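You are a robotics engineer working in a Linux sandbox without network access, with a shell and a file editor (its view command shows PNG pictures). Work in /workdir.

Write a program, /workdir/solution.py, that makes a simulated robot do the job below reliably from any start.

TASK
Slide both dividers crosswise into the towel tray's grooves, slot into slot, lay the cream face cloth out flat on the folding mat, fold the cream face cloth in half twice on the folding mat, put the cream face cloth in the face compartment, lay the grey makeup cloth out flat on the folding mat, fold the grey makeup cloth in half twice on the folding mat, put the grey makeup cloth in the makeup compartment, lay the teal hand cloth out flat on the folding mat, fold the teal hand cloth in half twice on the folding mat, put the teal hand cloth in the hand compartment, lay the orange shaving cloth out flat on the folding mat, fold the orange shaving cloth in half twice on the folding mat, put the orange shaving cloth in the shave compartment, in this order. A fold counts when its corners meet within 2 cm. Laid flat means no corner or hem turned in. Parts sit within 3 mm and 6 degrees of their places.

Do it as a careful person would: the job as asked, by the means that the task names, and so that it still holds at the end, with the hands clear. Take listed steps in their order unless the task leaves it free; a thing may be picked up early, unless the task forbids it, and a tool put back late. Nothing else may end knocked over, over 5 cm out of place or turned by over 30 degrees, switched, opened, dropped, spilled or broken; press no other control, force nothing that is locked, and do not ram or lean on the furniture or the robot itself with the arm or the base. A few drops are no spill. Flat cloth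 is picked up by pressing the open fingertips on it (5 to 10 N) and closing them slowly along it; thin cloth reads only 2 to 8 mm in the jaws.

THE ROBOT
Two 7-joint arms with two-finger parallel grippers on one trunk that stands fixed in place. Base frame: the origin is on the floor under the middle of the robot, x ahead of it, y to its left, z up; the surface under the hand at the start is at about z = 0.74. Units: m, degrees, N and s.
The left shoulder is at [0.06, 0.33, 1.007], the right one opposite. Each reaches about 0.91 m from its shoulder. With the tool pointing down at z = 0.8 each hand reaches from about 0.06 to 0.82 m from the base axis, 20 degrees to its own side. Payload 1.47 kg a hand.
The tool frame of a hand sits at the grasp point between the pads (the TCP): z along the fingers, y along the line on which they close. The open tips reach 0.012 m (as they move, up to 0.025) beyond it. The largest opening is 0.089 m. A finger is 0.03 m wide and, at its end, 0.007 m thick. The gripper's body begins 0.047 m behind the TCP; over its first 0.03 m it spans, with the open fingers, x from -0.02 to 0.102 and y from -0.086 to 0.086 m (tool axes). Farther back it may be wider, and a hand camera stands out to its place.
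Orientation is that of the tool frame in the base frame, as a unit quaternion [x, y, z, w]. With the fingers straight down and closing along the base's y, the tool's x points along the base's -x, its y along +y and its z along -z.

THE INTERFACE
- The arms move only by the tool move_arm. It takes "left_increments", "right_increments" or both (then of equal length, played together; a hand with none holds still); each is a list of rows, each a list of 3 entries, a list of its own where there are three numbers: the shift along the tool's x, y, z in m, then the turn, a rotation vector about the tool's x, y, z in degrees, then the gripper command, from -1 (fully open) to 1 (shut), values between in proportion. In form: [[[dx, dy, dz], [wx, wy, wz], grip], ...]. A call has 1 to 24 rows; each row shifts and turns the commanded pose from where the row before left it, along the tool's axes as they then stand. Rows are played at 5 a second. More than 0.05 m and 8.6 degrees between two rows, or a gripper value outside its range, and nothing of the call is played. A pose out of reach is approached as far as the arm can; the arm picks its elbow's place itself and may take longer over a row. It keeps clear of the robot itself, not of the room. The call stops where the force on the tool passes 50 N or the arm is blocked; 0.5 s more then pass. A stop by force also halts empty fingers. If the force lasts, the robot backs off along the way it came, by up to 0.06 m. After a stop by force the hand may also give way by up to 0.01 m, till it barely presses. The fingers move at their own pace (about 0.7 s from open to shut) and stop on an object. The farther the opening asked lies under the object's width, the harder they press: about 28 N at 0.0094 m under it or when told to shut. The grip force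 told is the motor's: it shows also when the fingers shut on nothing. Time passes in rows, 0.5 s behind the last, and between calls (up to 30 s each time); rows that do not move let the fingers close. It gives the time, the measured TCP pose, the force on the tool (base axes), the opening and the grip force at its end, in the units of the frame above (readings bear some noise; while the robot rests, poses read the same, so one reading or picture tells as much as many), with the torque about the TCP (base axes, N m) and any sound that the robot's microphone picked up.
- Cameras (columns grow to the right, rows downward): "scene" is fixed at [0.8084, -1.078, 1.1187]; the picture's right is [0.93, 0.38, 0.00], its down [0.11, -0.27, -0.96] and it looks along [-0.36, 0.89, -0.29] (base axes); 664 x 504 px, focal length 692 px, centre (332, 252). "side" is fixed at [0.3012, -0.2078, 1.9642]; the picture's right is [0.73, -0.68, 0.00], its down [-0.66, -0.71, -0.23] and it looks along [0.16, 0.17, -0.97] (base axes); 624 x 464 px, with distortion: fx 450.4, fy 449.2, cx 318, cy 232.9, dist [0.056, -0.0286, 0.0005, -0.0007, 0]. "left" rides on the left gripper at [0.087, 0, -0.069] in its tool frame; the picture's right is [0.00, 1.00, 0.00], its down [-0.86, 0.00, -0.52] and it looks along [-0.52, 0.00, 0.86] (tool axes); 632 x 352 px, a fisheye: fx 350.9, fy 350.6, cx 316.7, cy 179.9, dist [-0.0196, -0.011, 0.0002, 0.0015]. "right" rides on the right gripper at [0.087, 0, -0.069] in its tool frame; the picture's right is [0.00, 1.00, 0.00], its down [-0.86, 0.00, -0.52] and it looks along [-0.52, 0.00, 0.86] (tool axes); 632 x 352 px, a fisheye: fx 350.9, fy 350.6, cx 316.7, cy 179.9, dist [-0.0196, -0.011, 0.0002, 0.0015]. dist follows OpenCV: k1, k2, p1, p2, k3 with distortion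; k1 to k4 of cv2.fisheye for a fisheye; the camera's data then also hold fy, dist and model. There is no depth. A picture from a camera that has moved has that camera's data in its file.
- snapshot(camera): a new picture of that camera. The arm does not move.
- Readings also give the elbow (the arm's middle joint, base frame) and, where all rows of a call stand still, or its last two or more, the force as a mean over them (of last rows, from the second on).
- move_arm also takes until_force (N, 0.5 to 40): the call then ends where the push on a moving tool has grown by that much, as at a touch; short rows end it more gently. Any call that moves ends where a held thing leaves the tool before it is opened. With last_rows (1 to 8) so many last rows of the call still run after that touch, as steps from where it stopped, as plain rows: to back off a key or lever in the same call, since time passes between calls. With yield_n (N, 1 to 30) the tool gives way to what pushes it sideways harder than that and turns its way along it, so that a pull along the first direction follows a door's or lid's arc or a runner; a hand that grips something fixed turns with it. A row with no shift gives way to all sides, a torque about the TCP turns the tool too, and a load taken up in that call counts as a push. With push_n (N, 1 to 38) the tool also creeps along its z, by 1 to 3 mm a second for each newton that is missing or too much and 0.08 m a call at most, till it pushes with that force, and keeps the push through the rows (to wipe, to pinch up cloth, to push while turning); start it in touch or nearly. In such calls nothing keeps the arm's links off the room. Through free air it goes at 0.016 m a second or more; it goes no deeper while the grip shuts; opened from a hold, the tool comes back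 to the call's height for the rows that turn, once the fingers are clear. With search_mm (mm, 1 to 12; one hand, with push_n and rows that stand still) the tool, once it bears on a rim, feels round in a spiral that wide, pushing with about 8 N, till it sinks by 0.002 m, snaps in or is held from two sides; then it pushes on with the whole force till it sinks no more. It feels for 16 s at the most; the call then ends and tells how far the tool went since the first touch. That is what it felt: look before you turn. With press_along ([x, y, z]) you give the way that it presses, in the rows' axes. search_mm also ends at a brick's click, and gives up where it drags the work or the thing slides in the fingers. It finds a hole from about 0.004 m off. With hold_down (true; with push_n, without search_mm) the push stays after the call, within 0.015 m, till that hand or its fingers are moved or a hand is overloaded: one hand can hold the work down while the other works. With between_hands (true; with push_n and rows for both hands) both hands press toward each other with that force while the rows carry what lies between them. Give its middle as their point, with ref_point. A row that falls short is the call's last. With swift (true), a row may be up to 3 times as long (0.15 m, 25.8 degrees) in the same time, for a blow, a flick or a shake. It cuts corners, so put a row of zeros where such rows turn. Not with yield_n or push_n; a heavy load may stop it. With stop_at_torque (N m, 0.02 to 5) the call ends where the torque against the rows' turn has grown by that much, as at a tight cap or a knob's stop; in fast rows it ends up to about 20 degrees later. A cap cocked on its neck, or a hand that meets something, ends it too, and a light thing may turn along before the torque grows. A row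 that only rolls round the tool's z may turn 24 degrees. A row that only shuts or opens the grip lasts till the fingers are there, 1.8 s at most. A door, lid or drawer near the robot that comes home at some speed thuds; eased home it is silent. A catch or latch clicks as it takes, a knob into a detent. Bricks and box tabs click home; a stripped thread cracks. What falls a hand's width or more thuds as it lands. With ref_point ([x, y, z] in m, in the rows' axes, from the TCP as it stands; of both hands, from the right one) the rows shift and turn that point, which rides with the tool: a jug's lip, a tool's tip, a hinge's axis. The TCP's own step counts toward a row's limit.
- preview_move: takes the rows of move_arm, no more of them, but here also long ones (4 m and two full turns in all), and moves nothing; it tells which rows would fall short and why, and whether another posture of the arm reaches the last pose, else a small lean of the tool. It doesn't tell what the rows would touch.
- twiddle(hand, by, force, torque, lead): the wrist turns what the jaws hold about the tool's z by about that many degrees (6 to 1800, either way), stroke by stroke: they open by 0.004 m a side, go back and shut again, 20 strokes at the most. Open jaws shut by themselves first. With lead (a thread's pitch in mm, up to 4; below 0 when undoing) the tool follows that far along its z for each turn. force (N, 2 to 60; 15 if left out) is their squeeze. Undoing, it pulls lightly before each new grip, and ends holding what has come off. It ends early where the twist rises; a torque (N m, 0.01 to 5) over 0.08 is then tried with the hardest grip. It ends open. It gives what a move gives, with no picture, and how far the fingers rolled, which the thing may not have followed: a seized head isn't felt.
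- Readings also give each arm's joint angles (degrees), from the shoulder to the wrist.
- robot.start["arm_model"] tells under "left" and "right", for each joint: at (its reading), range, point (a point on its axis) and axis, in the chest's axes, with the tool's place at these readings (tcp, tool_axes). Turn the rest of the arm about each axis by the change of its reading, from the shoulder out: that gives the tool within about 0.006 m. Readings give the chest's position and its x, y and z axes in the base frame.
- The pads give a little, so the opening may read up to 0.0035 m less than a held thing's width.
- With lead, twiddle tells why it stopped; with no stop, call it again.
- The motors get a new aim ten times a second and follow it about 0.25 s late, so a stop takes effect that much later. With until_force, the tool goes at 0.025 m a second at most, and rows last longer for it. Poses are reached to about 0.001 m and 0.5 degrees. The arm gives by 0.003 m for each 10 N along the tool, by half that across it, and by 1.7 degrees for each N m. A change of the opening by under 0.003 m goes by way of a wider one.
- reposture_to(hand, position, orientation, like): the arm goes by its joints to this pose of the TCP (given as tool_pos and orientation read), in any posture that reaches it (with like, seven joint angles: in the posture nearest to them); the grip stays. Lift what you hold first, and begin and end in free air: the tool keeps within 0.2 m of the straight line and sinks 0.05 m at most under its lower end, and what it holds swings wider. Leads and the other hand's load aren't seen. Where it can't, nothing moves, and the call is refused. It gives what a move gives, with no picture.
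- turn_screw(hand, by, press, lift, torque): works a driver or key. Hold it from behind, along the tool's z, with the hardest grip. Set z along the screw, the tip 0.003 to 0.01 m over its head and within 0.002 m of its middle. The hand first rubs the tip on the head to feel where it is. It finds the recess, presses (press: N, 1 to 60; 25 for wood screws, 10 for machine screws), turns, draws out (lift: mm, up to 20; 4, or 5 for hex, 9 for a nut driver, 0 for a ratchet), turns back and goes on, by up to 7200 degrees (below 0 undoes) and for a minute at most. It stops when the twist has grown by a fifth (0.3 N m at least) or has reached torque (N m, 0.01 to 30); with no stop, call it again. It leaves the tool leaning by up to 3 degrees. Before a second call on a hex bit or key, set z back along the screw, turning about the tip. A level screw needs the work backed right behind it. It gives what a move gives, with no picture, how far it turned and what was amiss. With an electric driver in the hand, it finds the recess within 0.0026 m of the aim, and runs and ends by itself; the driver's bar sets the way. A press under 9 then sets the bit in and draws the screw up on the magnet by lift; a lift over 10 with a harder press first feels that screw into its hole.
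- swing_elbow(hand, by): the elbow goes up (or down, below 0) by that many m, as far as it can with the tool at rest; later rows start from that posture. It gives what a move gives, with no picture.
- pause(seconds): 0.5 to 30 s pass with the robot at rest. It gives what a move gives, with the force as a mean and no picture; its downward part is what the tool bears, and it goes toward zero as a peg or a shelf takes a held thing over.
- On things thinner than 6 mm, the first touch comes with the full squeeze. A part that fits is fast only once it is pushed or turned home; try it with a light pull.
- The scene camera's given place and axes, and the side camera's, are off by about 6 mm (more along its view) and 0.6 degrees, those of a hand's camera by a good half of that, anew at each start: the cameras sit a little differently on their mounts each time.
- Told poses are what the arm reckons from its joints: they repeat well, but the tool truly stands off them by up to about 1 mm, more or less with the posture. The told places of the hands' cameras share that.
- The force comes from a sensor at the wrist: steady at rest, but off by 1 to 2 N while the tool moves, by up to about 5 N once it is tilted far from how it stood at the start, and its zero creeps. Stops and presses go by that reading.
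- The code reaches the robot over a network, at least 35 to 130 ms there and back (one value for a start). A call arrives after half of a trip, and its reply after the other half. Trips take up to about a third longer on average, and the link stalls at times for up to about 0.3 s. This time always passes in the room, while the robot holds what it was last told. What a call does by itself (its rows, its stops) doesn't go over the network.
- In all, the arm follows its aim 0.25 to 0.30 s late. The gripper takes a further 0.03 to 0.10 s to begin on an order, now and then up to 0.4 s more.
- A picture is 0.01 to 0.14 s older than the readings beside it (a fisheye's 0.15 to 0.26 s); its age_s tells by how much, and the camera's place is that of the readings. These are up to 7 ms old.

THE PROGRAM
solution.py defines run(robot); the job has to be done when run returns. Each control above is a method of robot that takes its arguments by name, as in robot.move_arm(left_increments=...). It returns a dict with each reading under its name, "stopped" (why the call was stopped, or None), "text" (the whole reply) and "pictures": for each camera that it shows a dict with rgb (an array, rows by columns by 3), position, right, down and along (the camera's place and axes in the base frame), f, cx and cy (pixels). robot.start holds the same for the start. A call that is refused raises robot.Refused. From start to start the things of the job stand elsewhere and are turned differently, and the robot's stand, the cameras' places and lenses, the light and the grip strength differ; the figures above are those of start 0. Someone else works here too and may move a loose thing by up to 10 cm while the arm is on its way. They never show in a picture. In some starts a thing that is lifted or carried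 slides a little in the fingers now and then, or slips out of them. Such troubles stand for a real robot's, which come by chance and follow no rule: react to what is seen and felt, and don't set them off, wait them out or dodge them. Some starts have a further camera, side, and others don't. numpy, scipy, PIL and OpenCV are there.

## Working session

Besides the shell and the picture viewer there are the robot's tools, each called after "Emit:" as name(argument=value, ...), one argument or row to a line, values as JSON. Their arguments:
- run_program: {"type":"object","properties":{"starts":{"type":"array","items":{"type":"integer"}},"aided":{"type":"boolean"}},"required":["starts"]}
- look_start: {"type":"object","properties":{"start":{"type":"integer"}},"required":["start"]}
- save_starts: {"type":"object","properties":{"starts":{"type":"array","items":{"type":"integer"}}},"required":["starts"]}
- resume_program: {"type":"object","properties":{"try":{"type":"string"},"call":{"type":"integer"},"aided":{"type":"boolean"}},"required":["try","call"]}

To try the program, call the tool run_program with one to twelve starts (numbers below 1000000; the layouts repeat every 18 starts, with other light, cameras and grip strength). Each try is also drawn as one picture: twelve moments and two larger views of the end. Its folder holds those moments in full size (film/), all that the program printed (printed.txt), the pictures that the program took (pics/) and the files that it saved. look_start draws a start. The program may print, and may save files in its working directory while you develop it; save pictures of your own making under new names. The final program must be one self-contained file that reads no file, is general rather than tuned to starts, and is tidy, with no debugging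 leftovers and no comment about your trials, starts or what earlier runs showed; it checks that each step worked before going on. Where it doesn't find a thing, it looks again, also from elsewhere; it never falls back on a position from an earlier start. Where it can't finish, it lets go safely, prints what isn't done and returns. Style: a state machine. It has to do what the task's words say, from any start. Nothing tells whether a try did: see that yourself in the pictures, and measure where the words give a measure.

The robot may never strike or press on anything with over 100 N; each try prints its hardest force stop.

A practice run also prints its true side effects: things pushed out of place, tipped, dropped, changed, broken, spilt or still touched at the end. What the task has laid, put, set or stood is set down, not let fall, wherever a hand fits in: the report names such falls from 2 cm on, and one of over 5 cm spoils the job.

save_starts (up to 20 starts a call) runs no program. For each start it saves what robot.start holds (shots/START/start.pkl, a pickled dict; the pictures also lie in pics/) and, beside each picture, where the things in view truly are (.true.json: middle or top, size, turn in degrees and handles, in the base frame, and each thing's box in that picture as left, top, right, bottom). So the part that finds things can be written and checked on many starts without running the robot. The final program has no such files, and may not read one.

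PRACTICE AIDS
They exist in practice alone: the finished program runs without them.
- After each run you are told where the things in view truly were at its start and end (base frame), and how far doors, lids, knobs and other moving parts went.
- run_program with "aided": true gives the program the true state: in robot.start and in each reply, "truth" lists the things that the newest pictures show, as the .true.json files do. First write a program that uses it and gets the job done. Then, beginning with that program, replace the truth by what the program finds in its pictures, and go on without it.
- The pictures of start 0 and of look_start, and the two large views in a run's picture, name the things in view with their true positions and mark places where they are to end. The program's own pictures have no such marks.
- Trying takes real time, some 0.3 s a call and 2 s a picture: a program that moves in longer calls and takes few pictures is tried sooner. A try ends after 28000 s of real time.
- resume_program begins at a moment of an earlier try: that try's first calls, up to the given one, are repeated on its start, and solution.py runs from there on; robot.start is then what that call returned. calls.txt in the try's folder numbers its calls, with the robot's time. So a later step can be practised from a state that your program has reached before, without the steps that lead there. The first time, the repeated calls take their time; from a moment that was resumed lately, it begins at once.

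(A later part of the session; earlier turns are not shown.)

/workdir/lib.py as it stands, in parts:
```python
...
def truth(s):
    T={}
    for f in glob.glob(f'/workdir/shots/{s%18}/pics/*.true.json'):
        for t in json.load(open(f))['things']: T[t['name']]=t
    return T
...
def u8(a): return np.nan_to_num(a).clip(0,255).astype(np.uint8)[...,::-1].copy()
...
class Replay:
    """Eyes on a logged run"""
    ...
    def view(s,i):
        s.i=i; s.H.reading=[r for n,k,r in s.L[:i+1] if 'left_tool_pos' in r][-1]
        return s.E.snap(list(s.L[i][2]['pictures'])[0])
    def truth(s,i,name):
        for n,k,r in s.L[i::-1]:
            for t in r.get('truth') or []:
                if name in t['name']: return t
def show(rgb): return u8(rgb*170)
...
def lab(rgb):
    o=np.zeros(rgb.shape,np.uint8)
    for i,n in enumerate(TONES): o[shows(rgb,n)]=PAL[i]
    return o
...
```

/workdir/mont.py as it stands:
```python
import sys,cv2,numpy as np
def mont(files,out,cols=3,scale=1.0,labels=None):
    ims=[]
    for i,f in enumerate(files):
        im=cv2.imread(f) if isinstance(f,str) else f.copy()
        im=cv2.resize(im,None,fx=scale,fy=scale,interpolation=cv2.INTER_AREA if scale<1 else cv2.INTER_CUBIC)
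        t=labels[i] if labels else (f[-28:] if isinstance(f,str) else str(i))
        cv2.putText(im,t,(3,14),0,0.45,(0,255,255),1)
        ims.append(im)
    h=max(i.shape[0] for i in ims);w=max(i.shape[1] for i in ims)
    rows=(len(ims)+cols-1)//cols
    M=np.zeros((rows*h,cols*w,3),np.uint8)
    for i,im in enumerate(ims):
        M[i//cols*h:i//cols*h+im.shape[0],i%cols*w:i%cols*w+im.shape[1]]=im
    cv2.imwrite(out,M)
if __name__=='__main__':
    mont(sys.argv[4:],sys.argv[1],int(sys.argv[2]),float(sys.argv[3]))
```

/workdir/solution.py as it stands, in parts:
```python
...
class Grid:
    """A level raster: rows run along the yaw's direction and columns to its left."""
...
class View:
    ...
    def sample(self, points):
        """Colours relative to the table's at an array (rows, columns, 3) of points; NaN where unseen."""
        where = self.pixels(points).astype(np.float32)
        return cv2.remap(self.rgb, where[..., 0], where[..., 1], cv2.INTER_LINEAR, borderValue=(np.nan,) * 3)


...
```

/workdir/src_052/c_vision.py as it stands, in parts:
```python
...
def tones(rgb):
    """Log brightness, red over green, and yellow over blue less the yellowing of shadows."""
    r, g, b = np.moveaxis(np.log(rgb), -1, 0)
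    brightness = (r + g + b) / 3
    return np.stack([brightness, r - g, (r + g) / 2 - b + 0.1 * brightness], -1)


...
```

Emit:
run_program(
  starts=[3216,3217,3218,3219,3220,3221,3222,3223,3224,3225,3226,3227],
  aided=true,
)

```text
start 3216: the program ran to its end; ended at 96 s after 62 calls; force stops 0; side effects: none; picture: runs/056_start3216/film.png
truly, at the start (base frame, m): short tray divider middle [0.695, -0.37, 0.766], turned -90.0 degrees; long tray divider middle [0.735, -0.37, 0.766], turned -90.0 degrees; cream face cloth middle [0.394, 0.348, 0.759], its own corners [[0.314, 0.286, 0.743], [0.412, 0.312, 0.742], [0.49, 0.313, 0.746], [0.343, 0.471, 0.748]], 38% lying open; folding mat top [0.415, 0.05, 0.743], turned -90.0 degrees; face compartment top [0.389, -0.255, 0.745], turned -90.0 degrees; grey makeup cloth middle [0.703, 0.374, 0.759], its own corners [[0.756, 0.299, 0.743], [0.755, 0.401, 0.744], [0.748, 0.463, 0.743], [0.589, 0.323, 0.747]], 37% lying open; makeup compartment top [0.389, -0.426, 0.745], turned -90.0 degrees; teal hand cloth middle [0.672, 0.163, 0.758], its own corners [[0.676, 0.252, 0.749], [0.727, 0.16, 0.743], [0.54, 0.115, 0.746], [0.752, 0.082, 0.745]], 37% lying open; hand compartment top [0.57, -0.255, 0.745], turned -90.0 degrees; orange shaving cloth middle [0.646, -0.061, 0.759], its own corners [[0.585, 0.019, 0.743], [0.601, -0.076, 0.743], [0.6, -0.151, 0.745], [0.772, -0.018, 0.749]], 39% lying open; shave compartment top [0.57, -0.426, 0.745], turned -90.0 degrees; bamboo towel tray middle [0.48, -0.34, 0.76], turned -90.0 degrees
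truly, at the end (base frame, m): short tray divider middle [0.478, -0.347, 0.767], turned -90.0 degrees; long tray divider middle [0.723, -0.366, 0.758], turned -88.0 degrees; cream face cloth middle [0.394, 0.348, 0.759], its own corners [[0.314, 0.286, 0.743], [0.412, 0.312, 0.742], [0.49, 0.313, 0.746], [0.343, 0.471, 0.748]], 38% lying open; folding mat top [0.415, 0.05, 0.743], turned -90.0 degrees; face compartment top [0.388, -0.26, 0.745], turned -90.0 degrees; grey makeup cloth middle [0.703, 0.374, 0.759], its own corners [[0.756, 0.299, 0.743], [0.755, 0.401, 0.744], [0.748, 0.463, 0.743], [0.589, 0.323, 0.747]], 37% lying open; makeup compartment top [0.387, -0.431, 0.745], turned -90.0 degrees; teal hand cloth middle [0.672, 0.163, 0.758], its own corners [[0.676, 0.252, 0.749], [0.727, 0.16, 0.743], [0.54, 0.115, 0.746], [0.752, 0.082, 0.745]], 37% lying open; hand compartment top [0.569, -0.261, 0.745], turned -90.0 degrees; orange shaving cloth middle [0.646, -0.061, 0.759], its own corners [[0.585, 0.019, 0.743], [0.601, -0.076, 0.743], [0.6, -0.151, 0.745], [0.772, -0.018, 0.749]], 39% lying open; shave compartment top [0.568, -0.432, 0.745], turned -90.0 degrees; bamboo towel tray middle [0.478, -0.346, 0.76], turned -90.0 degrees
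Not done: the long divider - dev
wall 147 began 09:39:09

start 3217: the program ran to its end; ended at 54 s after 38 calls; force stops 0; side effects: none; picture: runs/056_start3217/film.png
truly, at the start (base frame, m): short tray divider middle [0.695, -0.37, 0.766], turned -90.0 degrees; long tray divider middle [0.735, -0.37, 0.766], turned -90.0 degrees; cream face cloth middle [0.366, 0.338, 0.759], its own corners [[0.294, 0.284, 0.743], [0.393, 0.267, 0.744], [0.458, 0.285, 0.743], [0.33, 0.457, 0.748]], 37% lying open; folding mat top [0.415, 0.05, 0.743], turned -90.0 degrees; face compartment top [0.389, -0.255, 0.745], turned -90.0 degrees; grey makeup cloth middle [0.714, 0.391, 0.76], its own corners [[0.777, 0.313, 0.743], [0.752, 0.406, 0.742], [0.741, 0.488, 0.745], [0.603, 0.328, 0.748]], 36% lying open; makeup compartment top [0.389, -0.426, 0.745], turned -90.0 degrees; teal hand cloth middle [0.672, 0.163, 0.758], its own corners [[0.676, 0.252, 0.749], [0.727, 0.16, 0.743], [0.54, 0.115, 0.746], [0.752, 0.082, 0.745]], 37% lying open; hand compartment top [0.57, -0.255, 0.745], turned -90.0 degrees; orange shaving cloth middle [0.646, -0.061, 0.759], its own corners [[0.585, 0.019, 0.743], [0.601, -0.076, 0.743], [0.6, -0.151, 0.745], [0.772, -0.018, 0.749]], 39% lying open; shave compartment top [0.57, -0.426, 0.745], turned -90.0 degrees; bamboo towel tray middle [0.48, -0.34, 0.76], turned -90.0 degrees
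truly, at the end (base frame, m): short tray divider middle [0.681, -0.377, 0.768], turned -90.0 degrees; long tray divider middle [0.735, -0.37, 0.766], turned -90.0 degrees; cream face cloth middle [0.366, 0.338, 0.759], its own corners [[0.294, 0.284, 0.743], [0.393, 0.267, 0.744], [0.458, 0.285, 0.743], [0.33, 0.457, 0.748]], 37% lying open; folding mat top [0.415, 0.05, 0.743], turned -90.0 degrees; face compartment top [0.389, -0.255, 0.745], turned -90.0 degrees; grey makeup cloth middle [0.714, 0.391, 0.76], its own corners [[0.777, 0.313, 0.743], [0.752, 0.406, 0.742], [0.741, 0.488, 0.745], [0.603, 0.328, 0.748]], 36% lying open; makeup compartment top [0.389, -0.426, 0.745], turned -90.0 degrees; teal hand cloth middle [0.672, 0.163, 0.758], its own corners [[0.676, 0.252, 0.749], [0.727, 0.16, 0.743], [0.54, 0.115, 0.746], [0.752, 0.082, 0.745]], 37% lying open; hand compartment top [0.57, -0.255, 0.745], turned -90.0 degrees; orange shaving cloth middle [0.646, -0.061, 0.759], its own corners [[0.585, 0.019, 0.743], [0.601, -0.076, 0.743], [0.6, -0.151, 0.745], [0.772, -0.018, 0.749]], 39% lying open; shave compartment top [0.57, -0.426, 0.745], turned -90.0 degrees; bamboo towel tray middle [0.48, -0.34, 0.76], turned -90.0 degrees
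Not done: the short divider, the long divider - dev
wall 83 began 09:39:35

start 3218: the program ran to its end; ended at 96 s after 62 calls; force stops 0; side effects: none; picture: runs/056_start3218/film.png
truly, at the start (base frame, m): short tray divider middle [0.695, -0.37, 0.766], turned -90.0 degrees; long tray divider middle [0.735, -0.37, 0.766], turned -90.0 degrees; cream face cloth middle [0.376, 0.374, 0.759], its own corners [[0.306, 0.32, 0.743], [0.402, 0.301, 0.744], [0.463, 0.316, 0.743], [0.341, 0.495, 0.748]], 37% lying open; folding mat top [0.415, 0.05, 0.743], turned -90.0 degrees; face compartment top [0.389, -0.255, 0.745], turned -90.0 degrees; grey makeup cloth middle [0.673, 0.418, 0.761], its own corners [[0.732, 0.34, 0.743], [0.712, 0.437, 0.742], [0.719, 0.505, 0.746], [0.553, 0.372, 0.747]], 36% lying open; makeup compartment top [0.389, -0.426, 0.745], turned -90.0 degrees; teal hand cloth middle [0.68, 0.174, 0.757], its own corners [[0.665, 0.262, 0.746], [0.734, 0.185, 0.743], [0.549, 0.108, 0.749], [0.779, 0.102, 0.746]], 39% lying open; hand compartment top [0.57, -0.255, 0.745], turned -90.0 degrees; orange shaving cloth middle [0.646, -0.061, 0.759], its own corners [[0.585, 0.019, 0.743], [0.601, -0.076, 0.743], [0.6, -0.151, 0.745], [0.772, -0.018, 0.749]], 39% lying open; shave compartment top [0.57, -0.426, 0.745], turned -90.0 degrees; bamboo towel tray middle [0.48, -0.34, 0.76], turned -90.0 degrees
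truly, at the end (base frame, m): short tray divider middle [0.478, -0.346, 0.767], turned -90.0 degrees; long tray divider middle [0.705, -0.361, 0.758], turned -95.0 degrees; cream face cloth middle [0.376, 0.374, 0.759], its own corners [[0.306, 0.32, 0.743], [0.402, 0.301, 0.744], [0.463, 0.316, 0.743], [0.341, 0.495, 0.748]], 37% lying open; folding mat top [0.415, 0.05, 0.743], turned -90.0 degrees; face compartment top [0.388, -0.26, 0.745], turned -90.0 degrees; grey makeup cloth middle [0.673, 0.418, 0.761], its own corners [[0.732, 0.34, 0.743], [0.712, 0.437, 0.742], [0.719, 0.505, 0.746], [0.553, 0.372, 0.747]], 36% lying open; makeup compartment top [0.387, -0.431, 0.745], turned -90.0 degrees; teal hand cloth middle [0.68, 0.174, 0.757], its own corners [[0.665, 0.262, 0.746], [0.734, 0.185, 0.743], [0.549, 0.108, 0.749], [0.779, 0.102, 0.746]], 39% lying open; hand compartment top [0.569, -0.261, 0.745], turned -90.0 degrees; orange shaving cloth middle [0.646, -0.061, 0.759], its own corners [[0.585, 0.019, 0.743], [0.601, -0.076, 0.743], [0.6, -0.151, 0.745], [0.772, -0.018, 0.749]], 39% lying open; shave compartment top [0.568, -0.432, 0.745], turned -90.0 degrees; bamboo towel tray middle [0.478, -0.346, 0.76], turned -90.0 degrees
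Not done: the long divider - dev
wall 131 began 09:40:35

start 3219: the program ran to its end; ended at 53 s after 38 calls; force stops 0; side effects: none; picture: runs/056_start3219/film.png
truly, at the start (base frame, m): short tray divider middle [0.745, -0.32, 0.766], turned -90.0 degrees; long tray divider middle [0.785, -0.32, 0.766], turned -90.0 degrees; cream face cloth middle [0.45, 0.422, 0.761], its own corners [[0.38, 0.353, 0.743], [0.474, 0.387, 0.743], [0.547, 0.409, 0.745], [0.382, 0.534, 0.746]], 35% lying open; folding mat top [0.465, 0.1, 0.743], turned -90.0 degrees; face compartment top [0.439, -0.205, 0.745], turned -90.0 degrees; grey makeup cloth middle [0.732, 0.439, 0.758], its own corners [[0.759, 0.317, 0.744], [0.778, 0.452, 0.743], [0.775, 0.53, 0.746], [0.61, 0.4, 0.749]], 41% lying open; makeup compartment top [0.439, -0.376, 0.745], turned -90.0 degrees; teal hand cloth middle [0.722, 0.213, 0.758], its own corners [[0.726, 0.302, 0.749], [0.777, 0.21, 0.743], [0.59, 0.165, 0.746], [0.802, 0.132, 0.745]], 37% lying open; hand compartment top [0.62, -0.205, 0.745], turned -90.0 degrees; orange shaving cloth middle [0.696, -0.01, 0.759], its own corners [[0.635, 0.069, 0.743], [0.651, -0.026, 0.743], [0.65, -0.101, 0.745], [0.822, 0.032, 0.749]], 39% lying open; shave compartment top [0.62, -0.376, 0.745], turned -90.0 degrees
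truly, at the end (base frame, m): short tray divider middle [0.723, -0.317, 0.762], turned -90.0 degrees; long tray divider middle [0.785, -0.32, 0.766], turned -90.0 degrees; cream face cloth middle [0.45, 0.422, 0.761], its own corners [[0.38, 0.353, 0.743], [0.474, 0.387, 0.743], [0.547, 0.409, 0.745], [0.382, 0.534, 0.746]], 35% lying open; folding mat top [0.465, 0.1, 0.743], turned -90.0 degrees; face compartment top [0.439, -0.205, 0.745], turned -90.0 degrees; grey makeup cloth middle [0.732, 0.439, 0.758], its own corners [[0.759, 0.317, 0.744], [0.778, 0.452, 0.743], [0.775, 0.53, 0.746], [0.61, 0.4, 0.749]], 41% lying open; makeup compartment top [0.439, -0.376, 0.745], turned -90.0 degrees; teal hand cloth middle [0.722, 0.213, 0.758], its own corners [[0.726, 0.302, 0.749], [0.777, 0.21, 0.743], [0.59, 0.165, 0.746], [0.802, 0.132, 0.745]], 37% lying open; hand compartment top [0.62, -0.205, 0.745], turned -90.0 degrees; orange shaving cloth middle [0.696, -0.01, 0.759], its own corners [[0.635, 0.069, 0.743], [0.651, -0.026, 0.743], [0.65, -0.101, 0.745], [0.822, 0.032, 0.749]], 39% lying open; shave compartment top [0.62, -0.376, 0.745], turned -90.0 degrees; bamboo towel tray middle [0.53, -0.29, 0.76], turned -90.0 degrees
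Not done: the short divider, the long divider - dev
wall 86 began 09:40:13

start 3220: the program ran to its end; ended at 101 s after 62 calls; force stops 0; side effects: none; picture: runs/056_start3220/film.png
truly, at the start (base frame, m): short tray divider middle [0.695, -0.32, 0.766], turned -90.0 degrees; long tray divider middle [0.735, -0.32, 0.766], turned -90.0 degrees; cream face cloth middle [0.401, 0.401, 0.76], its own corners [[0.329, 0.329, 0.743], [0.423, 0.364, 0.743], [0.499, 0.387, 0.745], [0.328, 0.507, 0.749]], 35% lying open; folding mat top [0.415, 0.1, 0.743], turned -90.0 degrees; face compartment top [0.389, -0.205, 0.745], turned -90.0 degrees; grey makeup cloth middle [0.689, 0.469, 0.76], its own corners [[0.749, 0.384, 0.764], [0.731, 0.485, 0.743], [0.717, 0.567, 0.746], [0.582, 0.405, 0.749]], 35% lying open; makeup compartment top [0.389, -0.376, 0.745], turned -90.0 degrees; teal hand cloth middle [0.698, 0.219, 0.758], its own corners [[0.704, 0.313, 0.757], [0.749, 0.213, 0.743], [0.559, 0.175, 0.747], [0.776, 0.14, 0.743]], 37% lying open; hand compartment top [0.57, -0.205, 0.745], turned -90.0 degrees; orange shaving cloth middle [0.646, -0.011, 0.759], its own corners [[0.585, 0.069, 0.743], [0.601, -0.026, 0.743], [0.6, -0.101, 0.745], [0.772, 0.032, 0.749]], 39% lying open; shave compartment top [0.57, -0.376, 0.745], turned -90.0 degrees; bamboo towel tray middle [0.48, -0.29, 0.76], turned -90.0 degrees
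truly, at the end (base frame, m): short tray divider middle [0.477, -0.295, 0.767], turned -90.0 degrees; long tray divider middle [0.68, -0.316, 0.768], turned -90.0 degrees; cream face cloth middle [0.401, 0.401, 0.76], its own corners [[0.329, 0.329, 0.743], [0.423, 0.364, 0.743], [0.499, 0.387, 0.745], [0.328, 0.507, 0.749]], 35% lying open; folding mat top [0.415, 0.1, 0.743], turned -90.0 degrees; face compartment top [0.387, -0.208, 0.745], turned -90.0 degrees; grey makeup cloth middle [0.689, 0.469, 0.76], its own corners [[0.749, 0.384, 0.764], [0.731, 0.485, 0.743], [0.717, 0.567, 0.746], [0.582, 0.405, 0.749]], 35% lying open; makeup compartment top [0.386, -0.379, 0.745], turned -90.0 degrees; teal hand cloth middle [0.698, 0.219, 0.758], its own corners [[0.704, 0.313, 0.757], [0.749, 0.213, 0.743], [0.559, 0.175, 0.747], [0.776, 0.14, 0.743]], 37% lying open; hand compartment top [0.568, -0.208, 0.745], turned -90.0 degrees; orange shaving cloth middle [0.646, -0.011, 0.759], its own corners [[0.585, 0.069, 0.743], [0.601, -0.026, 0.743], [0.6, -0.101, 0.745], [0.772, 0.032, 0.749]], 39% lying open; shave compartment top [0.567, -0.379, 0.745], turned -90.0 degrees; bamboo towel tray middle [0.477, -0.294, 0.76], turned -90.0 degrees
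Not done: the long divider - dev
wall 170 began 09:40:04

start 3221: the program ran to its end; ended at 52 s after 38 calls; force stops 0; side effects: none; picture: runs/056_start3221/film.png
truly, at the start (base frame, m): short tray divider middle [0.645, -0.27, 0.766], turned -90.0 degrees; long tray divider middle [0.685, -0.27, 0.766], turned -90.0 degrees; cream face cloth middle [0.328, 0.457, 0.759], its own corners [[0.256, 0.397, 0.743], [0.353, 0.396, 0.744], [0.414, 0.408, 0.743], [0.281, 0.578, 0.748]], 38% lying open; folding mat top [0.365, 0.15, 0.743], turned -90.0 degrees; face compartment top [0.34, -0.155, 0.745], turned -90.0 degrees; grey makeup cloth middle [0.654, 0.494, 0.759], its own corners [[0.708, 0.42, 0.743], [0.692, 0.505, 0.743], [0.701, 0.58, 0.744], [0.535, 0.443, 0.748]], 37% lying open; makeup compartment top [0.34, -0.325, 0.745], turned -90.0 degrees; teal hand cloth middle [0.624, 0.282, 0.758], its own corners [[0.635, 0.38, 0.751], [0.672, 0.273, 0.743], [0.487, 0.241, 0.746], [0.71, 0.195, 0.746]], 41% lying open; hand compartment top [0.521, -0.155, 0.745], turned -90.0 degrees; orange shaving cloth middle [0.596, 0.047, 0.76], its own corners [[0.536, 0.106, 0.744], [0.554, 0.032, 0.743], [0.553, -0.046, 0.746], [0.723, 0.087, 0.748]], 37% lying open; shave compartment top [0.521, -0.325, 0.745], turned -90.0 degrees; bamboo towel tray middle [0.43, -0.24, 0.76], turned -90.0 degrees
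truly, at the end (base frame, m): short tray divider middle [0.57, -0.26, 0.766], turned -88.0 degrees; long tray divider middle [0.685, -0.27, 0.766], turned -90.0 degrees; cream face cloth middle [0.328, 0.457, 0.759], its own corners [[0.256, 0.397, 0.743], [0.353, 0.396, 0.744], [0.414, 0.408, 0.743], [0.281, 0.578, 0.748]], 38% lying open; folding mat top [0.365, 0.15, 0.743], turned -90.0 degrees; face compartment top [0.34, -0.155, 0.745], turned -90.0 degrees; grey makeup cloth middle [0.654, 0.494, 0.759], its own corners [[0.708, 0.42, 0.743], [0.692, 0.505, 0.743], [0.701, 0.58, 0.744], [0.535, 0.443, 0.748]], 37% lying open; makeup compartment top [0.34, -0.326, 0.745], turned -90.0 degrees; teal hand cloth middle [0.624, 0.282, 0.758], its own corners [[0.635, 0.38, 0.751], [0.672, 0.273, 0.743], [0.487, 0.241, 0.746], [0.71, 0.195, 0.746]], 41% lying open; hand compartment top [0.521, -0.155, 0.745], turned -90.0 degrees; orange shaving cloth middle [0.596, 0.047, 0.76], its own corners [[0.536, 0.106, 0.744], [0.554, 0.032, 0.743], [0.553, -0.046, 0.746], [0.723, 0.087, 0.748]], 37% lying open; shave compartment top [0.521, -0.326, 0.745], turned -90.0 degrees; bamboo towel tray middle [0.43, -0.24, 0.76], turned -90.0 degrees
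Not done: the short divider, the long divider - dev
wall 86 began 09:40:18

start 3222: the program ran to its end; ended at 102 s after 62 calls; force stops 0; side effects: none; picture: runs/056_start3222/film.png
truly, at the start (base frame, m): short tray divider middle [0.695, -0.37, 0.766], turned -90.0 degrees; long tray divider middle [0.735, -0.37, 0.766], turned -90.0 degrees; cream face cloth middle [0.365, 0.347, 0.758], its own corners [[0.293, 0.293, 0.743], [0.389, 0.271, 0.744], [0.455, 0.288, 0.743], [0.33, 0.472, 0.748]], 40% lying open; folding mat top [0.415, 0.05, 0.743], turned -90.0 degrees; face compartment top [0.389, -0.255, 0.745], turned -90.0 degrees; grey makeup cloth middle [0.69, 0.414, 0.76], its own corners [[0.758, 0.331, 0.743], [0.731, 0.436, 0.743], [0.71, 0.511, 0.746], [0.582, 0.347, 0.749]], 35% lying open; makeup compartment top [0.389, -0.426, 0.745], turned -90.0 degrees; teal hand cloth middle [0.663, 0.178, 0.758], its own corners [[0.659, 0.261, 0.747], [0.713, 0.177, 0.743], [0.532, 0.115, 0.747], [0.755, 0.107, 0.745]], 39% lying open; hand compartment top [0.57, -0.255, 0.745], turned -90.0 degrees; orange shaving cloth middle [0.646, -0.061, 0.759], its own corners [[0.585, 0.019, 0.743], [0.601, -0.076, 0.743], [0.6, -0.151, 0.745], [0.772, -0.018, 0.749]], 39% lying open; shave compartment top [0.57, -0.426, 0.745], turned -90.0 degrees; bamboo towel tray middle [0.48, -0.34, 0.76], turned -90.0 degrees
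truly, at the end (base frame, m): short tray divider middle [0.478, -0.346, 0.767], turned -90.0 degrees; long tray divider middle [0.583, -0.368, 0.767], turned -93.0 degrees; cream face cloth middle [0.365, 0.347, 0.758], its own corners [[0.293, 0.293, 0.743], [0.389, 0.271, 0.744], [0.455, 0.288, 0.743], [0.33, 0.472, 0.748]], 40% lying open; folding mat top [0.415, 0.05, 0.743], turned -90.0 degrees; face compartment top [0.387, -0.259, 0.745], turned -90.0 degrees; grey makeup cloth middle [0.69, 0.414, 0.76], its own corners [[0.758, 0.331, 0.743], [0.731, 0.436, 0.743], [0.71, 0.511, 0.746], [0.582, 0.347, 0.749]], 35% lying open; makeup compartment top [0.387, -0.43, 0.745], turned -90.0 degrees; teal hand cloth middle [0.663, 0.178, 0.758], its own corners [[0.659, 0.261, 0.747], [0.713, 0.177, 0.743], [0.532, 0.115, 0.747], [0.755, 0.107, 0.745]], 39% lying open; hand compartment top [0.568, -0.26, 0.745], turned -90.0 degrees; orange shaving cloth middle [0.646, -0.061, 0.759], its own corners [[0.585, 0.019, 0.743], [0.601, -0.076, 0.743], [0.6, -0.151, 0.745], [0.772, -0.018, 0.749]], 39% lying open; shave compartment top [0.568, -0.431, 0.745], turned -90.0 degrees; bamboo towel tray middle [0.478, -0.345, 0.76], turned -90.0 degrees
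Not done: the long divider - dev
wall 156 began 09:39:11

start 3223: the program ran to its end; ended at 58 s after 41 calls; force stops 0; side effects: none; picture: runs/056_start3223/film.png
truly, at the start (base frame, m): short tray divider middle [0.645, -0.32, 0.766], turned -90.0 degrees; long tray divider middle [0.685, -0.32, 0.766], turned -90.0 degrees; cream face cloth middle [0.315, 0.419, 0.76], its own corners [[0.241, 0.363, 0.743], [0.326, 0.382, 0.743], [0.4, 0.372, 0.75], [0.267, 0.539, 0.749]], 37% lying open; folding mat top [0.365, 0.1, 0.743], turned -90.0 degrees; face compartment top [0.339, -0.205, 0.745], turned -90.0 degrees; grey makeup cloth middle [0.6, 0.478, 0.76], its own corners [[0.653, 0.403, 0.743], [0.637, 0.492, 0.743], [0.637, 0.569, 0.744], [0.485, 0.431, 0.748]], 37% lying open; makeup compartment top [0.339, -0.376, 0.745], turned -90.0 degrees; teal hand cloth middle [0.65, 0.234, 0.757], its own corners [[0.654, 0.325, 0.743], [0.709, 0.24, 0.743], [0.524, 0.165, 0.744], [0.746, 0.165, 0.744]], 38% lying open; hand compartment top [0.52, -0.205, 0.745], turned -90.0 degrees; orange shaving cloth middle [0.621, -0.004, 0.759], its own corners [[0.566, 0.079, 0.743], [0.588, -0.021, 0.742], [0.585, -0.096, 0.746], [0.741, 0.049, 0.747]], 37% lying open; shave compartment top [0.52, -0.376, 0.745], turned -90.0 degrees
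truly, at the end (base frame, m): short tray divider middle [0.517, -0.301, 0.765], turned -89.0 degrees; long tray divider middle [0.685, -0.32, 0.766], turned -90.0 degrees; cream face cloth middle [0.315, 0.419, 0.76], its own corners [[0.241, 0.363, 0.743], [0.326, 0.382, 0.743], [0.4, 0.372, 0.75], [0.267, 0.539, 0.749]], 37% lying open; folding mat top [0.365, 0.1, 0.743], turned -90.0 degrees; face compartment top [0.339, -0.205, 0.745], turned -90.0 degrees; grey makeup cloth middle [0.6, 0.478, 0.76], its own corners [[0.653, 0.403, 0.743], [0.637, 0.492, 0.743], [0.637, 0.569, 0.744], [0.485, 0.431, 0.748]], 37% lying open; makeup compartment top [0.339, -0.376, 0.745], turned -90.0 degrees; teal hand cloth middle [0.65, 0.234, 0.757], its own corners [[0.654, 0.325, 0.743], [0.709, 0.24, 0.743], [0.524, 0.165, 0.744], [0.746, 0.165, 0.744]], 38% lying open; hand compartment top [0.52, -0.205, 0.745], turned -90.0 degrees; orange shaving cloth middle [0.621, -0.004, 0.759], its own corners [[0.566, 0.079, 0.743], [0.588, -0.021, 0.742], [0.585, -0.096, 0.746], [0.741, 0.049, 0.747]], 37% lying open; shave compartment top [0.52, -0.376, 0.745], turned -90.0 degrees; bamboo towel tray middle [0.43, -0.29, 0.76], turned -90.0 degrees
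Not done: the short divider, the long divider - dev
wall 84 began 09:40:27

start 3224: the program ran to its end; ended at 126 s after 80 calls; force stops 0; side effects: none; picture: runs/056_start3224/film.png
truly, at the start (base frame, m): short tray divider middle [0.695, -0.37, 0.766], turned -90.0 degrees; long tray divider middle [0.735, -0.37, 0.766], turned -90.0 degrees; cream face cloth middle [0.392, 0.36, 0.76], its own corners [[0.319, 0.306, 0.743], [0.413, 0.287, 0.744], [0.477, 0.304, 0.743], [0.361, 0.485, 0.749]], 37% lying open; folding mat top [0.415, 0.05, 0.743], turned -90.0 degrees; face compartment top [0.389, -0.255, 0.745], turned -90.0 degrees; grey makeup cloth middle [0.704, 0.432, 0.759], its own corners [[0.776, 0.376, 0.743], [0.737, 0.461, 0.743], [0.7, 0.536, 0.745], [0.609, 0.341, 0.749]], 38% lying open; makeup compartment top [0.389, -0.426, 0.745], turned -90.0 degrees; teal hand cloth middle [0.688, 0.158, 0.76], its own corners [[0.692, 0.243, 0.765], [0.751, 0.165, 0.743], [0.553, 0.125, 0.748], [0.762, 0.065, 0.746]], 38% lying open; hand compartment top [0.57, -0.255, 0.745], turned -90.0 degrees; orange shaving cloth middle [0.646, -0.061, 0.759], its own corners [[0.585, 0.019, 0.743], [0.601, -0.076, 0.743], [0.6, -0.151, 0.745], [0.772, -0.018, 0.749]], 39% lying open; shave compartment top [0.57, -0.426, 0.745], turned -90.0 degrees; bamboo towel tray middle [0.48, -0.34, 0.76], turned -90.0 degrees
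truly, at the end (base frame, m): short tray divider middle [0.476, -0.346, 0.767], turned -90.0 degrees; long tray divider middle [0.54, -0.365, 0.787], turned -88.0 degrees; cream face cloth middle [0.392, 0.36, 0.76], its own corners [[0.319, 0.306, 0.743], [0.413, 0.287, 0.744], [0.477, 0.304, 0.743], [0.361, 0.485, 0.749]], 37% lying open; folding mat top [0.415, 0.05, 0.743], turned -90.0 degrees; face compartment top [0.386, -0.26, 0.745], turned -90.0 degrees; grey makeup cloth middle [0.704, 0.432, 0.759], its own corners [[0.776, 0.376, 0.743], [0.737, 0.461, 0.743], [0.7, 0.536, 0.745], [0.609, 0.341, 0.749]], 38% lying open; makeup compartment top [0.386, -0.431, 0.745], turned -90.0 degrees; teal hand cloth middle [0.688, 0.158, 0.76], its own corners [[0.692, 0.243, 0.765], [0.751, 0.165, 0.743], [0.553, 0.125, 0.748], [0.762, 0.065, 0.746]], 38% lying open; hand compartment top [0.567, -0.26, 0.745], turned -90.0 degrees; orange shaving cloth middle [0.646, -0.061, 0.759], its own corners [[0.585, 0.019, 0.743], [0.601, -0.076, 0.743], [0.6, -0.151, 0.745], [0.772, -0.018, 0.749]], 39% lying open; shave compartment top [0.567, -0.431, 0.745], turned -90.0 degrees; bamboo towel tray middle [0.476, -0.345, 0.76], turned -90.0 degrees
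Not done: the long divider - dev
wall 188 began 09:40:04

start 3225: the program ran to its end; ended at 58 s after 41 calls; force stops 0; side effects: none; picture: runs/056_start3225/film.png
truly, at the start (base frame, m): short tray divider middle [0.645, -0.42, 0.766], turned -90.0 degrees; long tray divider middle [0.685, -0.42, 0.766], turned -90.0 degrees; cream face cloth middle [0.333, 0.323, 0.76], its own corners [[0.261, 0.267, 0.743], [0.354, 0.254, 0.744], [0.418, 0.27, 0.743], [0.292, 0.444, 0.748]], 37% lying open; folding mat top [0.365, 0.0, 0.743], turned -90.0 degrees; face compartment top [0.339, -0.305, 0.745], turned -90.0 degrees; grey makeup cloth middle [0.664, 0.337, 0.76], its own corners [[0.716, 0.264, 0.743], [0.734, 0.365, 0.744], [0.717, 0.422, 0.743], [0.546, 0.297, 0.748]], 36% lying open; makeup compartment top [0.339, -0.476, 0.745], turned -90.0 degrees; teal hand cloth middle [0.641, 0.128, 0.759], its own corners [[0.639, 0.209, 0.75], [0.695, 0.124, 0.743], [0.509, 0.09, 0.747], [0.723, 0.044, 0.746]], 37% lying open; hand compartment top [0.52, -0.305, 0.745], turned -90.0 degrees; orange shaving cloth middle [0.596, -0.111, 0.759], its own corners [[0.535, -0.031, 0.743], [0.551, -0.126, 0.743], [0.55, -0.201, 0.745], [0.722, -0.068, 0.749]], 39% lying open; shave compartment top [0.52, -0.476, 0.745], turned -90.0 degrees; bamboo towel tray middle [0.43, -0.39, 0.76], turned -90.0 degrees
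truly, at the end (base frame, m): short tray divider middle [0.466, -0.395, 0.765], turned -91.0 degrees; long tray divider middle [0.685, -0.42, 0.766], turned -90.0 degrees; cream face cloth middle [0.333, 0.323, 0.76], its own corners [[0.261, 0.267, 0.743], [0.354, 0.254, 0.744], [0.418, 0.27, 0.743], [0.292, 0.444, 0.748]], 37% lying open; folding mat top [0.365, 0.0, 0.743], turned -90.0 degrees; face compartment top [0.339, -0.305, 0.745], turned -90.0 degrees; grey makeup cloth middle [0.664, 0.337, 0.76], its own corners [[0.716, 0.264, 0.743], [0.734, 0.365, 0.744], [0.717, 0.422, 0.743], [0.546, 0.297, 0.748]], 36% lying open; makeup compartment top [0.339, -0.476, 0.745], turned -90.0 degrees; teal hand cloth middle [0.641, 0.128, 0.759], its own corners [[0.639, 0.209, 0.75], [0.695, 0.124, 0.743], [0.509, 0.09, 0.747], [0.723, 0.044, 0.746]], 37% lying open; hand compartment top [0.52, -0.305, 0.745], turned -90.0 degrees; orange shaving cloth middle [0.596, -0.111, 0.759], its own corners [[0.535, -0.031, 0.743], [0.551, -0.126, 0.743], [0.55, -0.201, 0.745], [0.722, -0.068, 0.749]], 39% lying open; shave compartment top [0.52, -0.476, 0.745], turned -90.0 degrees; bamboo towel tray middle [0.43, -0.39, 0.76], turned -90.0 degrees
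Not done: the short divider, the long divider - dev
wall 88 began 09:39:18

start 3226: the program ran to its end; ended at 102 s after 67 calls; force stops 0; side effects: none; picture: runs/056_start3226/film.png
truly, at the start (base frame, m): short tray divider middle [0.645, -0.42, 0.766], turned -90.0 degrees; long tray divider middle [0.685, -0.42, 0.766], turned -90.0 degrees; cream face cloth middle [0.323, 0.295, 0.76], its own corners [[0.255, 0.229, 0.743], [0.34, 0.251, 0.743], [0.408, 0.245, 0.746], [0.283, 0.416, 0.748]], 37% lying open; folding mat top [0.365, 0.0, 0.743], turned -90.0 degrees; face compartment top [0.339, -0.305, 0.745], turned -90.0 degrees; grey makeup cloth middle [0.625, 0.327, 0.76], its own corners [[0.678, 0.252, 0.743], [0.662, 0.342, 0.743], [0.661, 0.418, 0.743], [0.51, 0.281, 0.748]], 36% lying open; makeup compartment top [0.339, -0.476, 0.745], turned -90.0 degrees; teal hand cloth middle [0.622, 0.113, 0.758], its own corners [[0.626, 0.202, 0.749], [0.677, 0.11, 0.743], [0.49, 0.065, 0.746], [0.702, 0.032, 0.745]], 37% lying open; hand compartment top [0.52, -0.305, 0.745], turned -90.0 degrees; orange shaving cloth middle [0.596, -0.111, 0.759], its own corners [[0.535, -0.031, 0.743], [0.551, -0.126, 0.743], [0.55, -0.201, 0.745], [0.722, -0.068, 0.749]], 39% lying open; shave compartment top [0.52, -0.476, 0.745], turned -90.0 degrees; bamboo towel tray middle [0.43, -0.39, 0.76], turned -90.0 degrees
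truly, at the end (base frame, m): short tray divider middle [0.428, -0.394, 0.767], turned -90.0 degrees; long tray divider middle [0.411, -0.424, 0.788], turned -41.0 degrees; cream face cloth middle [0.323, 0.295, 0.76], its own corners [[0.255, 0.229, 0.743], [0.34, 0.251, 0.743], [0.408, 0.245, 0.746], [0.283, 0.416, 0.748]], 37% lying open; folding mat top [0.365, 0.0, 0.743], turned -90.0 degrees; face compartment top [0.338, -0.308, 0.745], turned -90.0 degrees; grey makeup cloth middle [0.625, 0.327, 0.76], its own corners [[0.678, 0.252, 0.743], [0.662, 0.342, 0.743], [0.661, 0.418, 0.743], [0.51, 0.281, 0.748]], 36% lying open; makeup compartment top [0.338, -0.479, 0.745], turned -90.0 degrees; teal hand cloth middle [0.622, 0.113, 0.758], its own corners [[0.626, 0.202, 0.749], [0.677, 0.11, 0.743], [0.49, 0.065, 0.746], [0.702, 0.032, 0.745]], 37% lying open; hand compartment top [0.519, -0.308, 0.745], turned -90.0 degrees; orange shaving cloth middle [0.596, -0.111, 0.759], its own corners [[0.535, -0.031, 0.743], [0.551, -0.126, 0.743], [0.55, -0.201, 0.745], [0.722, -0.068, 0.749]], 39% lying open; shave compartment top [0.519, -0.479, 0.745], turned -90.0 degrees; bamboo towel tray middle [0.429, -0.393, 0.76], turned -90.0 degrees
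Not done: the long divider - dev
wall 144 began 09:39:10

start 3227: the program ran to its end; ended at 56 s after 38 calls; force stops 0; side effects: none; picture: runs/056_start3227/film.png
truly, at the start (base frame, m): short tray divider middle [0.695, -0.37, 0.766], turned -90.0 degrees; long tray divider middle [0.735, -0.37, 0.766], turned -90.0 degrees; cream face cloth middle [0.388, 0.357, 0.761], its own corners [[0.304, 0.298, 0.748], [0.405, 0.318, 0.743], [0.485, 0.331, 0.745], [0.327, 0.467, 0.749]], 35% lying open; folding mat top [0.415, 0.05, 0.743], turned -90.0 degrees; face compartment top [0.389, -0.255, 0.745], turned -90.0 degrees; grey makeup cloth middle [0.701, 0.392, 0.759], its own corners [[0.749, 0.306, 0.744], [0.752, 0.401, 0.743], [0.768, 0.47, 0.744], [0.569, 0.381, 0.748]], 39% lying open; makeup compartment top [0.389, -0.426, 0.745], turned -90.0 degrees; teal hand cloth middle [0.672, 0.163, 0.758], its own corners [[0.676, 0.252, 0.749], [0.727, 0.16, 0.743], [0.54, 0.115, 0.746], [0.752, 0.082, 0.745]], 37% lying open; hand compartment top [0.57, -0.255, 0.745], turned -90.0 degrees; orange shaving cloth middle [0.646, -0.061, 0.759], its own corners [[0.585, 0.019, 0.743], [0.601, -0.076, 0.743], [0.6, -0.151, 0.745], [0.772, -0.018, 0.749]], 39% lying open; shave compartment top [0.57, -0.426, 0.745], turned -90.0 degrees; bamboo towel tray middle [0.48, -0.34, 0.76], turned -90.0 degrees
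truly, at the end (base frame, m): short tray divider middle [0.692, -0.369, 0.758], turned -90.0 degrees; long tray divider middle [0.735, -0.37, 0.766], turned -90.0 degrees; cream face cloth middle [0.388, 0.357, 0.761], its own corners [[0.304, 0.298, 0.748], [0.405, 0.318, 0.743], [0.485, 0.331, 0.745], [0.327, 0.467, 0.749]], 35% lying open; folding mat top [0.415, 0.05, 0.743], turned -90.0 degrees; face compartment top [0.389, -0.255, 0.745], turned -90.0 degrees; grey makeup cloth middle [0.701, 0.392, 0.759], its own corners [[0.749, 0.306, 0.744], [0.752, 0.401, 0.743], [0.768, 0.47, 0.744], [0.569, 0.381, 0.748]], 39% lying open; makeup compartment top [0.389, -0.426, 0.745], turned -90.0 degrees; teal hand cloth middle [0.672, 0.163, 0.758], its own corners [[0.676, 0.252, 0.749], [0.727, 0.16, 0.743], [0.54, 0.115, 0.746], [0.752, 0.082, 0.745]], 37% lying open; hand compartment top [0.57, -0.255, 0.745], turned -90.0 degrees; orange shaving cloth middle [0.646, -0.061, 0.759], its own corners [[0.585, 0.019, 0.743], [0.601, -0.076, 0.743], [0.6, -0.151, 0.745], [0.772, -0.018, 0.749]], 39% lying open; shave compartment top [0.57, -0.426, 0.745], turned -90.0 degrees; bamboo towel tray middle [0.48, -0.34, 0.76], turned -90.0 degrees
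Not done: the short divider, the long divider - dev
wall 81 began 09:39:34
```

```bash
cd /workdir && cp solution.py /tmp/dev_x7.py; cp final_052.py solution.py; cat > t60.py <<'E'
from lib import *
ims=[];lb=[]
for n in range(3216,3228):
    R=Replay(f'056_start{n}'); idx=[i for i,(a,k,r) in enumerate(R.L) if a=='snapshot']
    item='short' if n%2 else 'long'; t=R.truth(idx[-1],item)
    print(n,idx[-4],t['centre'],t['yaw'],t['tilt'],t.get('top_z'))
    v=R.view(idx[-3]); g=Grid(t['centre'][:2],(.08,.21),t['centre'][2],yaw=t['yaw']+90)
    rgb=cv2.GaussianBlur(v.sample(g.points),(3,3),0)
    ims.append(np.vstack([show(rgb*1.4)[::-1,::-1],lab(rgb)[::-1,::-1]])); lb.append(f"{n} {t['tilt']}")
mont(ims,'v/a.png',3,1.0,lb)
E
python t60.py
```

```text
3216 54 [0.723, -0.366, 0.758] -88.0 90 None
3217 30 [0.681, -0.377, 0.768] -90.0 45 None
3218 54 [0.705, -0.361, 0.758] -95.0 90 None
3219 30 [0.723, -0.317, 0.762] -90.0 0 None
3220 51 [0.68, -0.316, 0.768] -90.0 48 None
3221 30 [0.57, -0.26, 0.766] -88.0 90 None
3222 54 [0.583, -0.368, 0.767] -93.0 90 None
3223 33 [0.517, -0.301, 0.765] -89.0 90 None
3224 72 [0.54, -0.365, 0.787] -88.0 6 None
3225 33 [0.466, -0.395, 0.765] -91.0 90 None
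3226 59 [0.411, -0.424, 0.788] -41.0 100 None
3227 30 [0.692, -0.369, 0.758] -90.0 90 None
```

View /workdir/v/a.png

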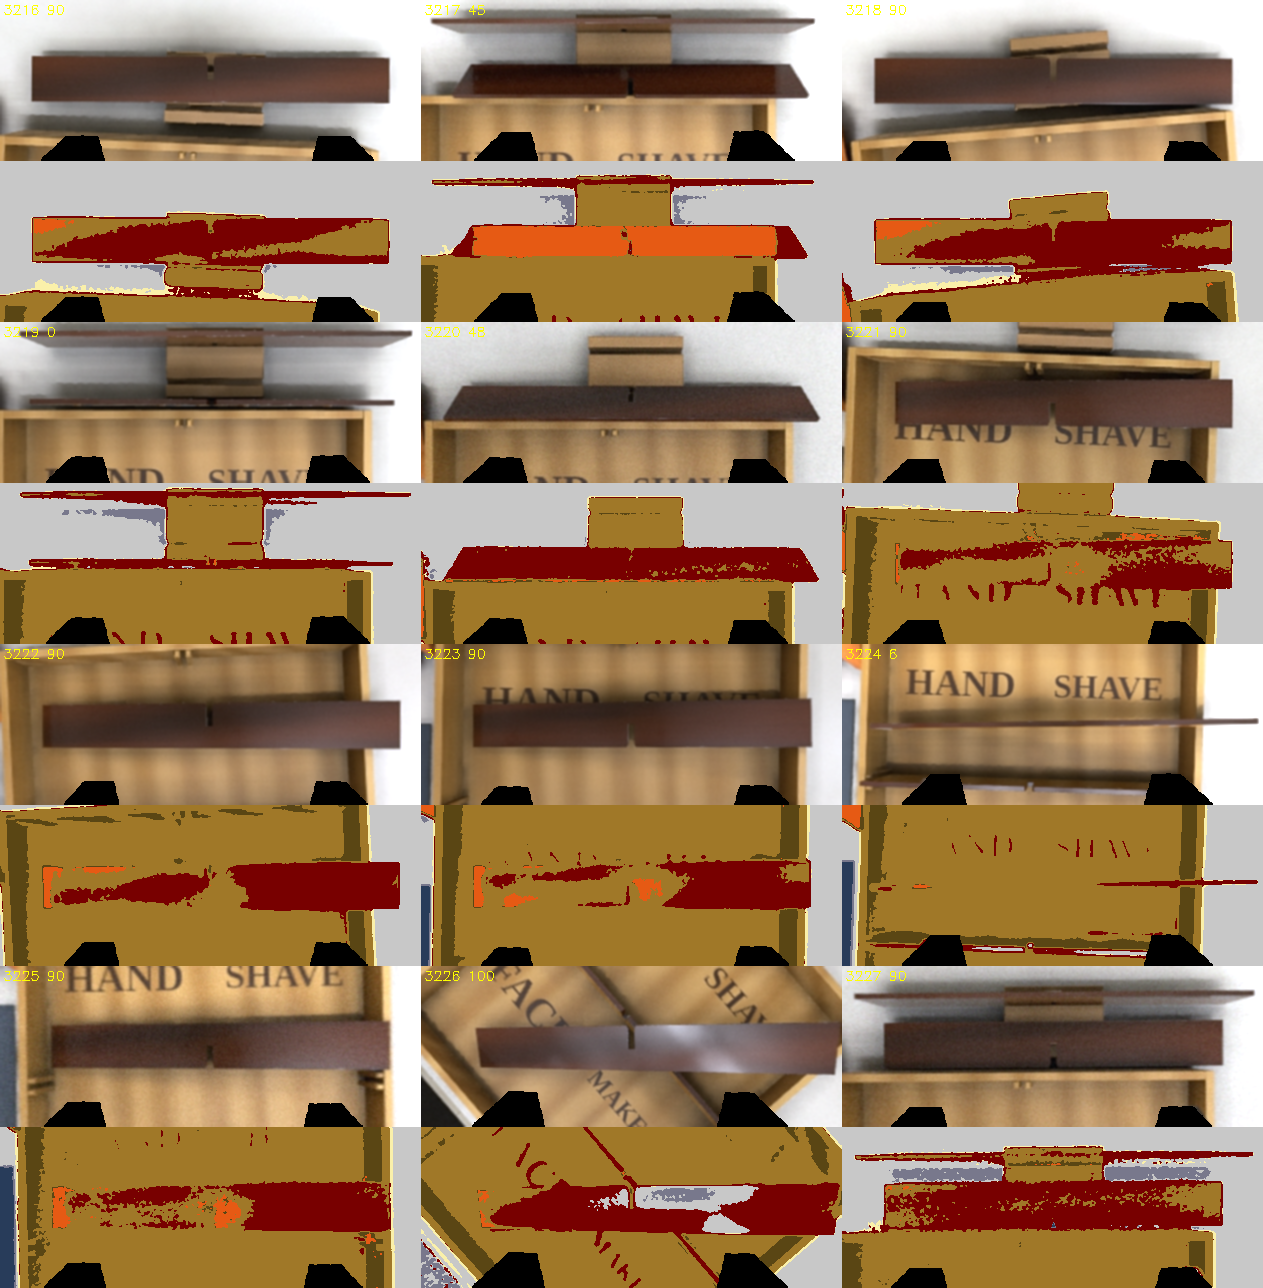

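```bash
cd /workdir && cat > t61.py <<'E'
from lib import *
ims=[];lb=[]
for n in range(3216,3228):
    R=Replay(f'056_start{n}'); idx=[i for i,(a,k,r) in enumerate(R.L) if a=='snapshot']
    item='short' if n%2 else 'long'; t=R.truth(idx[-1],item)
    v=R.view(idx[-3]); g=Grid(t['centre'][:2],(.008,.15),t['centre'][2],yaw=t['yaw']+90)
    T=tones(cv2.GaussianBlur(v.sample(g.points),(5,5),0)).reshape(-1,3); T=np.c_[T,T[:,1]-.45*T[:,2]]
    print(n,np.nanpercentile(T,[3,50,97],axis=0).T.round(2).tolist())
    g=Grid(t['centre'][:2],(.1,.3),t['centre'][2],.0015,yaw=t['yaw']+90)
    rgb=cv2.GaussianBlur(v.sample(g.points),(3,3),0); b,r,y=np.moveaxis(np.nan_to_num(tones(rgb)),-1,0)
    m=(r-.45*y>.08)&(rgb[...,0]<.6)
    ims.append(np.vstack([show(rgb*1.4)[::-1,::-1],u8(np.dstack([m*255]*3))[::-1,::-1]])); lb.append(f"{n} {t['tilt']}")
mont(ims,'v/a.png',3,1.0,lb)
E
python t61.py
```

```text
3216 [[-1.52, -1.36, -1.12], [0.26, 0.33, 0.43], [0.1, 0.18, 0.31], [0.2, 0.25, 0.29]]
3217 [[-2.71, -2.27, -1.8], [0.44, 0.84, 0.95], [0.28, 0.94, 1.13], [0.29, 0.4, 0.64]]
3218 [[-1.56, -1.37, -1.05], [0.27, 0.33, 0.43], [0.11, 0.17, 0.32], [0.21, 0.25, 0.29]]
3219 [[-2.4, -1.42, -1.01], [0.04, 0.23, 0.35], [-0.03, 0.12, 0.51], [0.03, 0.13, 0.26]]
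3220 [[-1.66, -1.55, -1.35], [0.16, 0.25, 0.37], [0.0, 0.09, 0.24], [0.15, 0.21, 0.28]]
3221 [[-1.7, -1.5, -1.14], [0.29, 0.38, 0.47], [0.17, 0.25, 0.4], [0.21, 0.27, 0.3]]
3222 [[-1.84, -1.6, -1.0], [0.27, 0.33, 0.44], [0.08, 0.17, 0.34], [0.23, 0.26, 0.3]]
3223 [[-1.82, -1.64, -1.15], [0.32, 0.4, 0.5], [0.14, 0.25, 0.43], [0.24, 0.29, 0.32]]
3224 [[-1.44, -0.95, -0.41], [0.21, 0.26, 0.4], [0.14, 0.44, 0.59], [0.01, 0.05, 0.24]]
3225 [[-1.83, -1.54, -0.86], [0.26, 0.37, 0.54], [0.09, 0.23, 0.54], [0.21, 0.26, 0.34]]
3226 [[-1.52, -0.91, -0.53], [0.05, 0.15, 0.44], [-0.09, -0.02, 0.32], [0.09, 0.16, 0.3]]
3227 [[-1.7, -1.44, -1.21], [0.28, 0.35, 0.41], [0.1, 0.19, 0.27], [0.21, 0.26, 0.3]]
```

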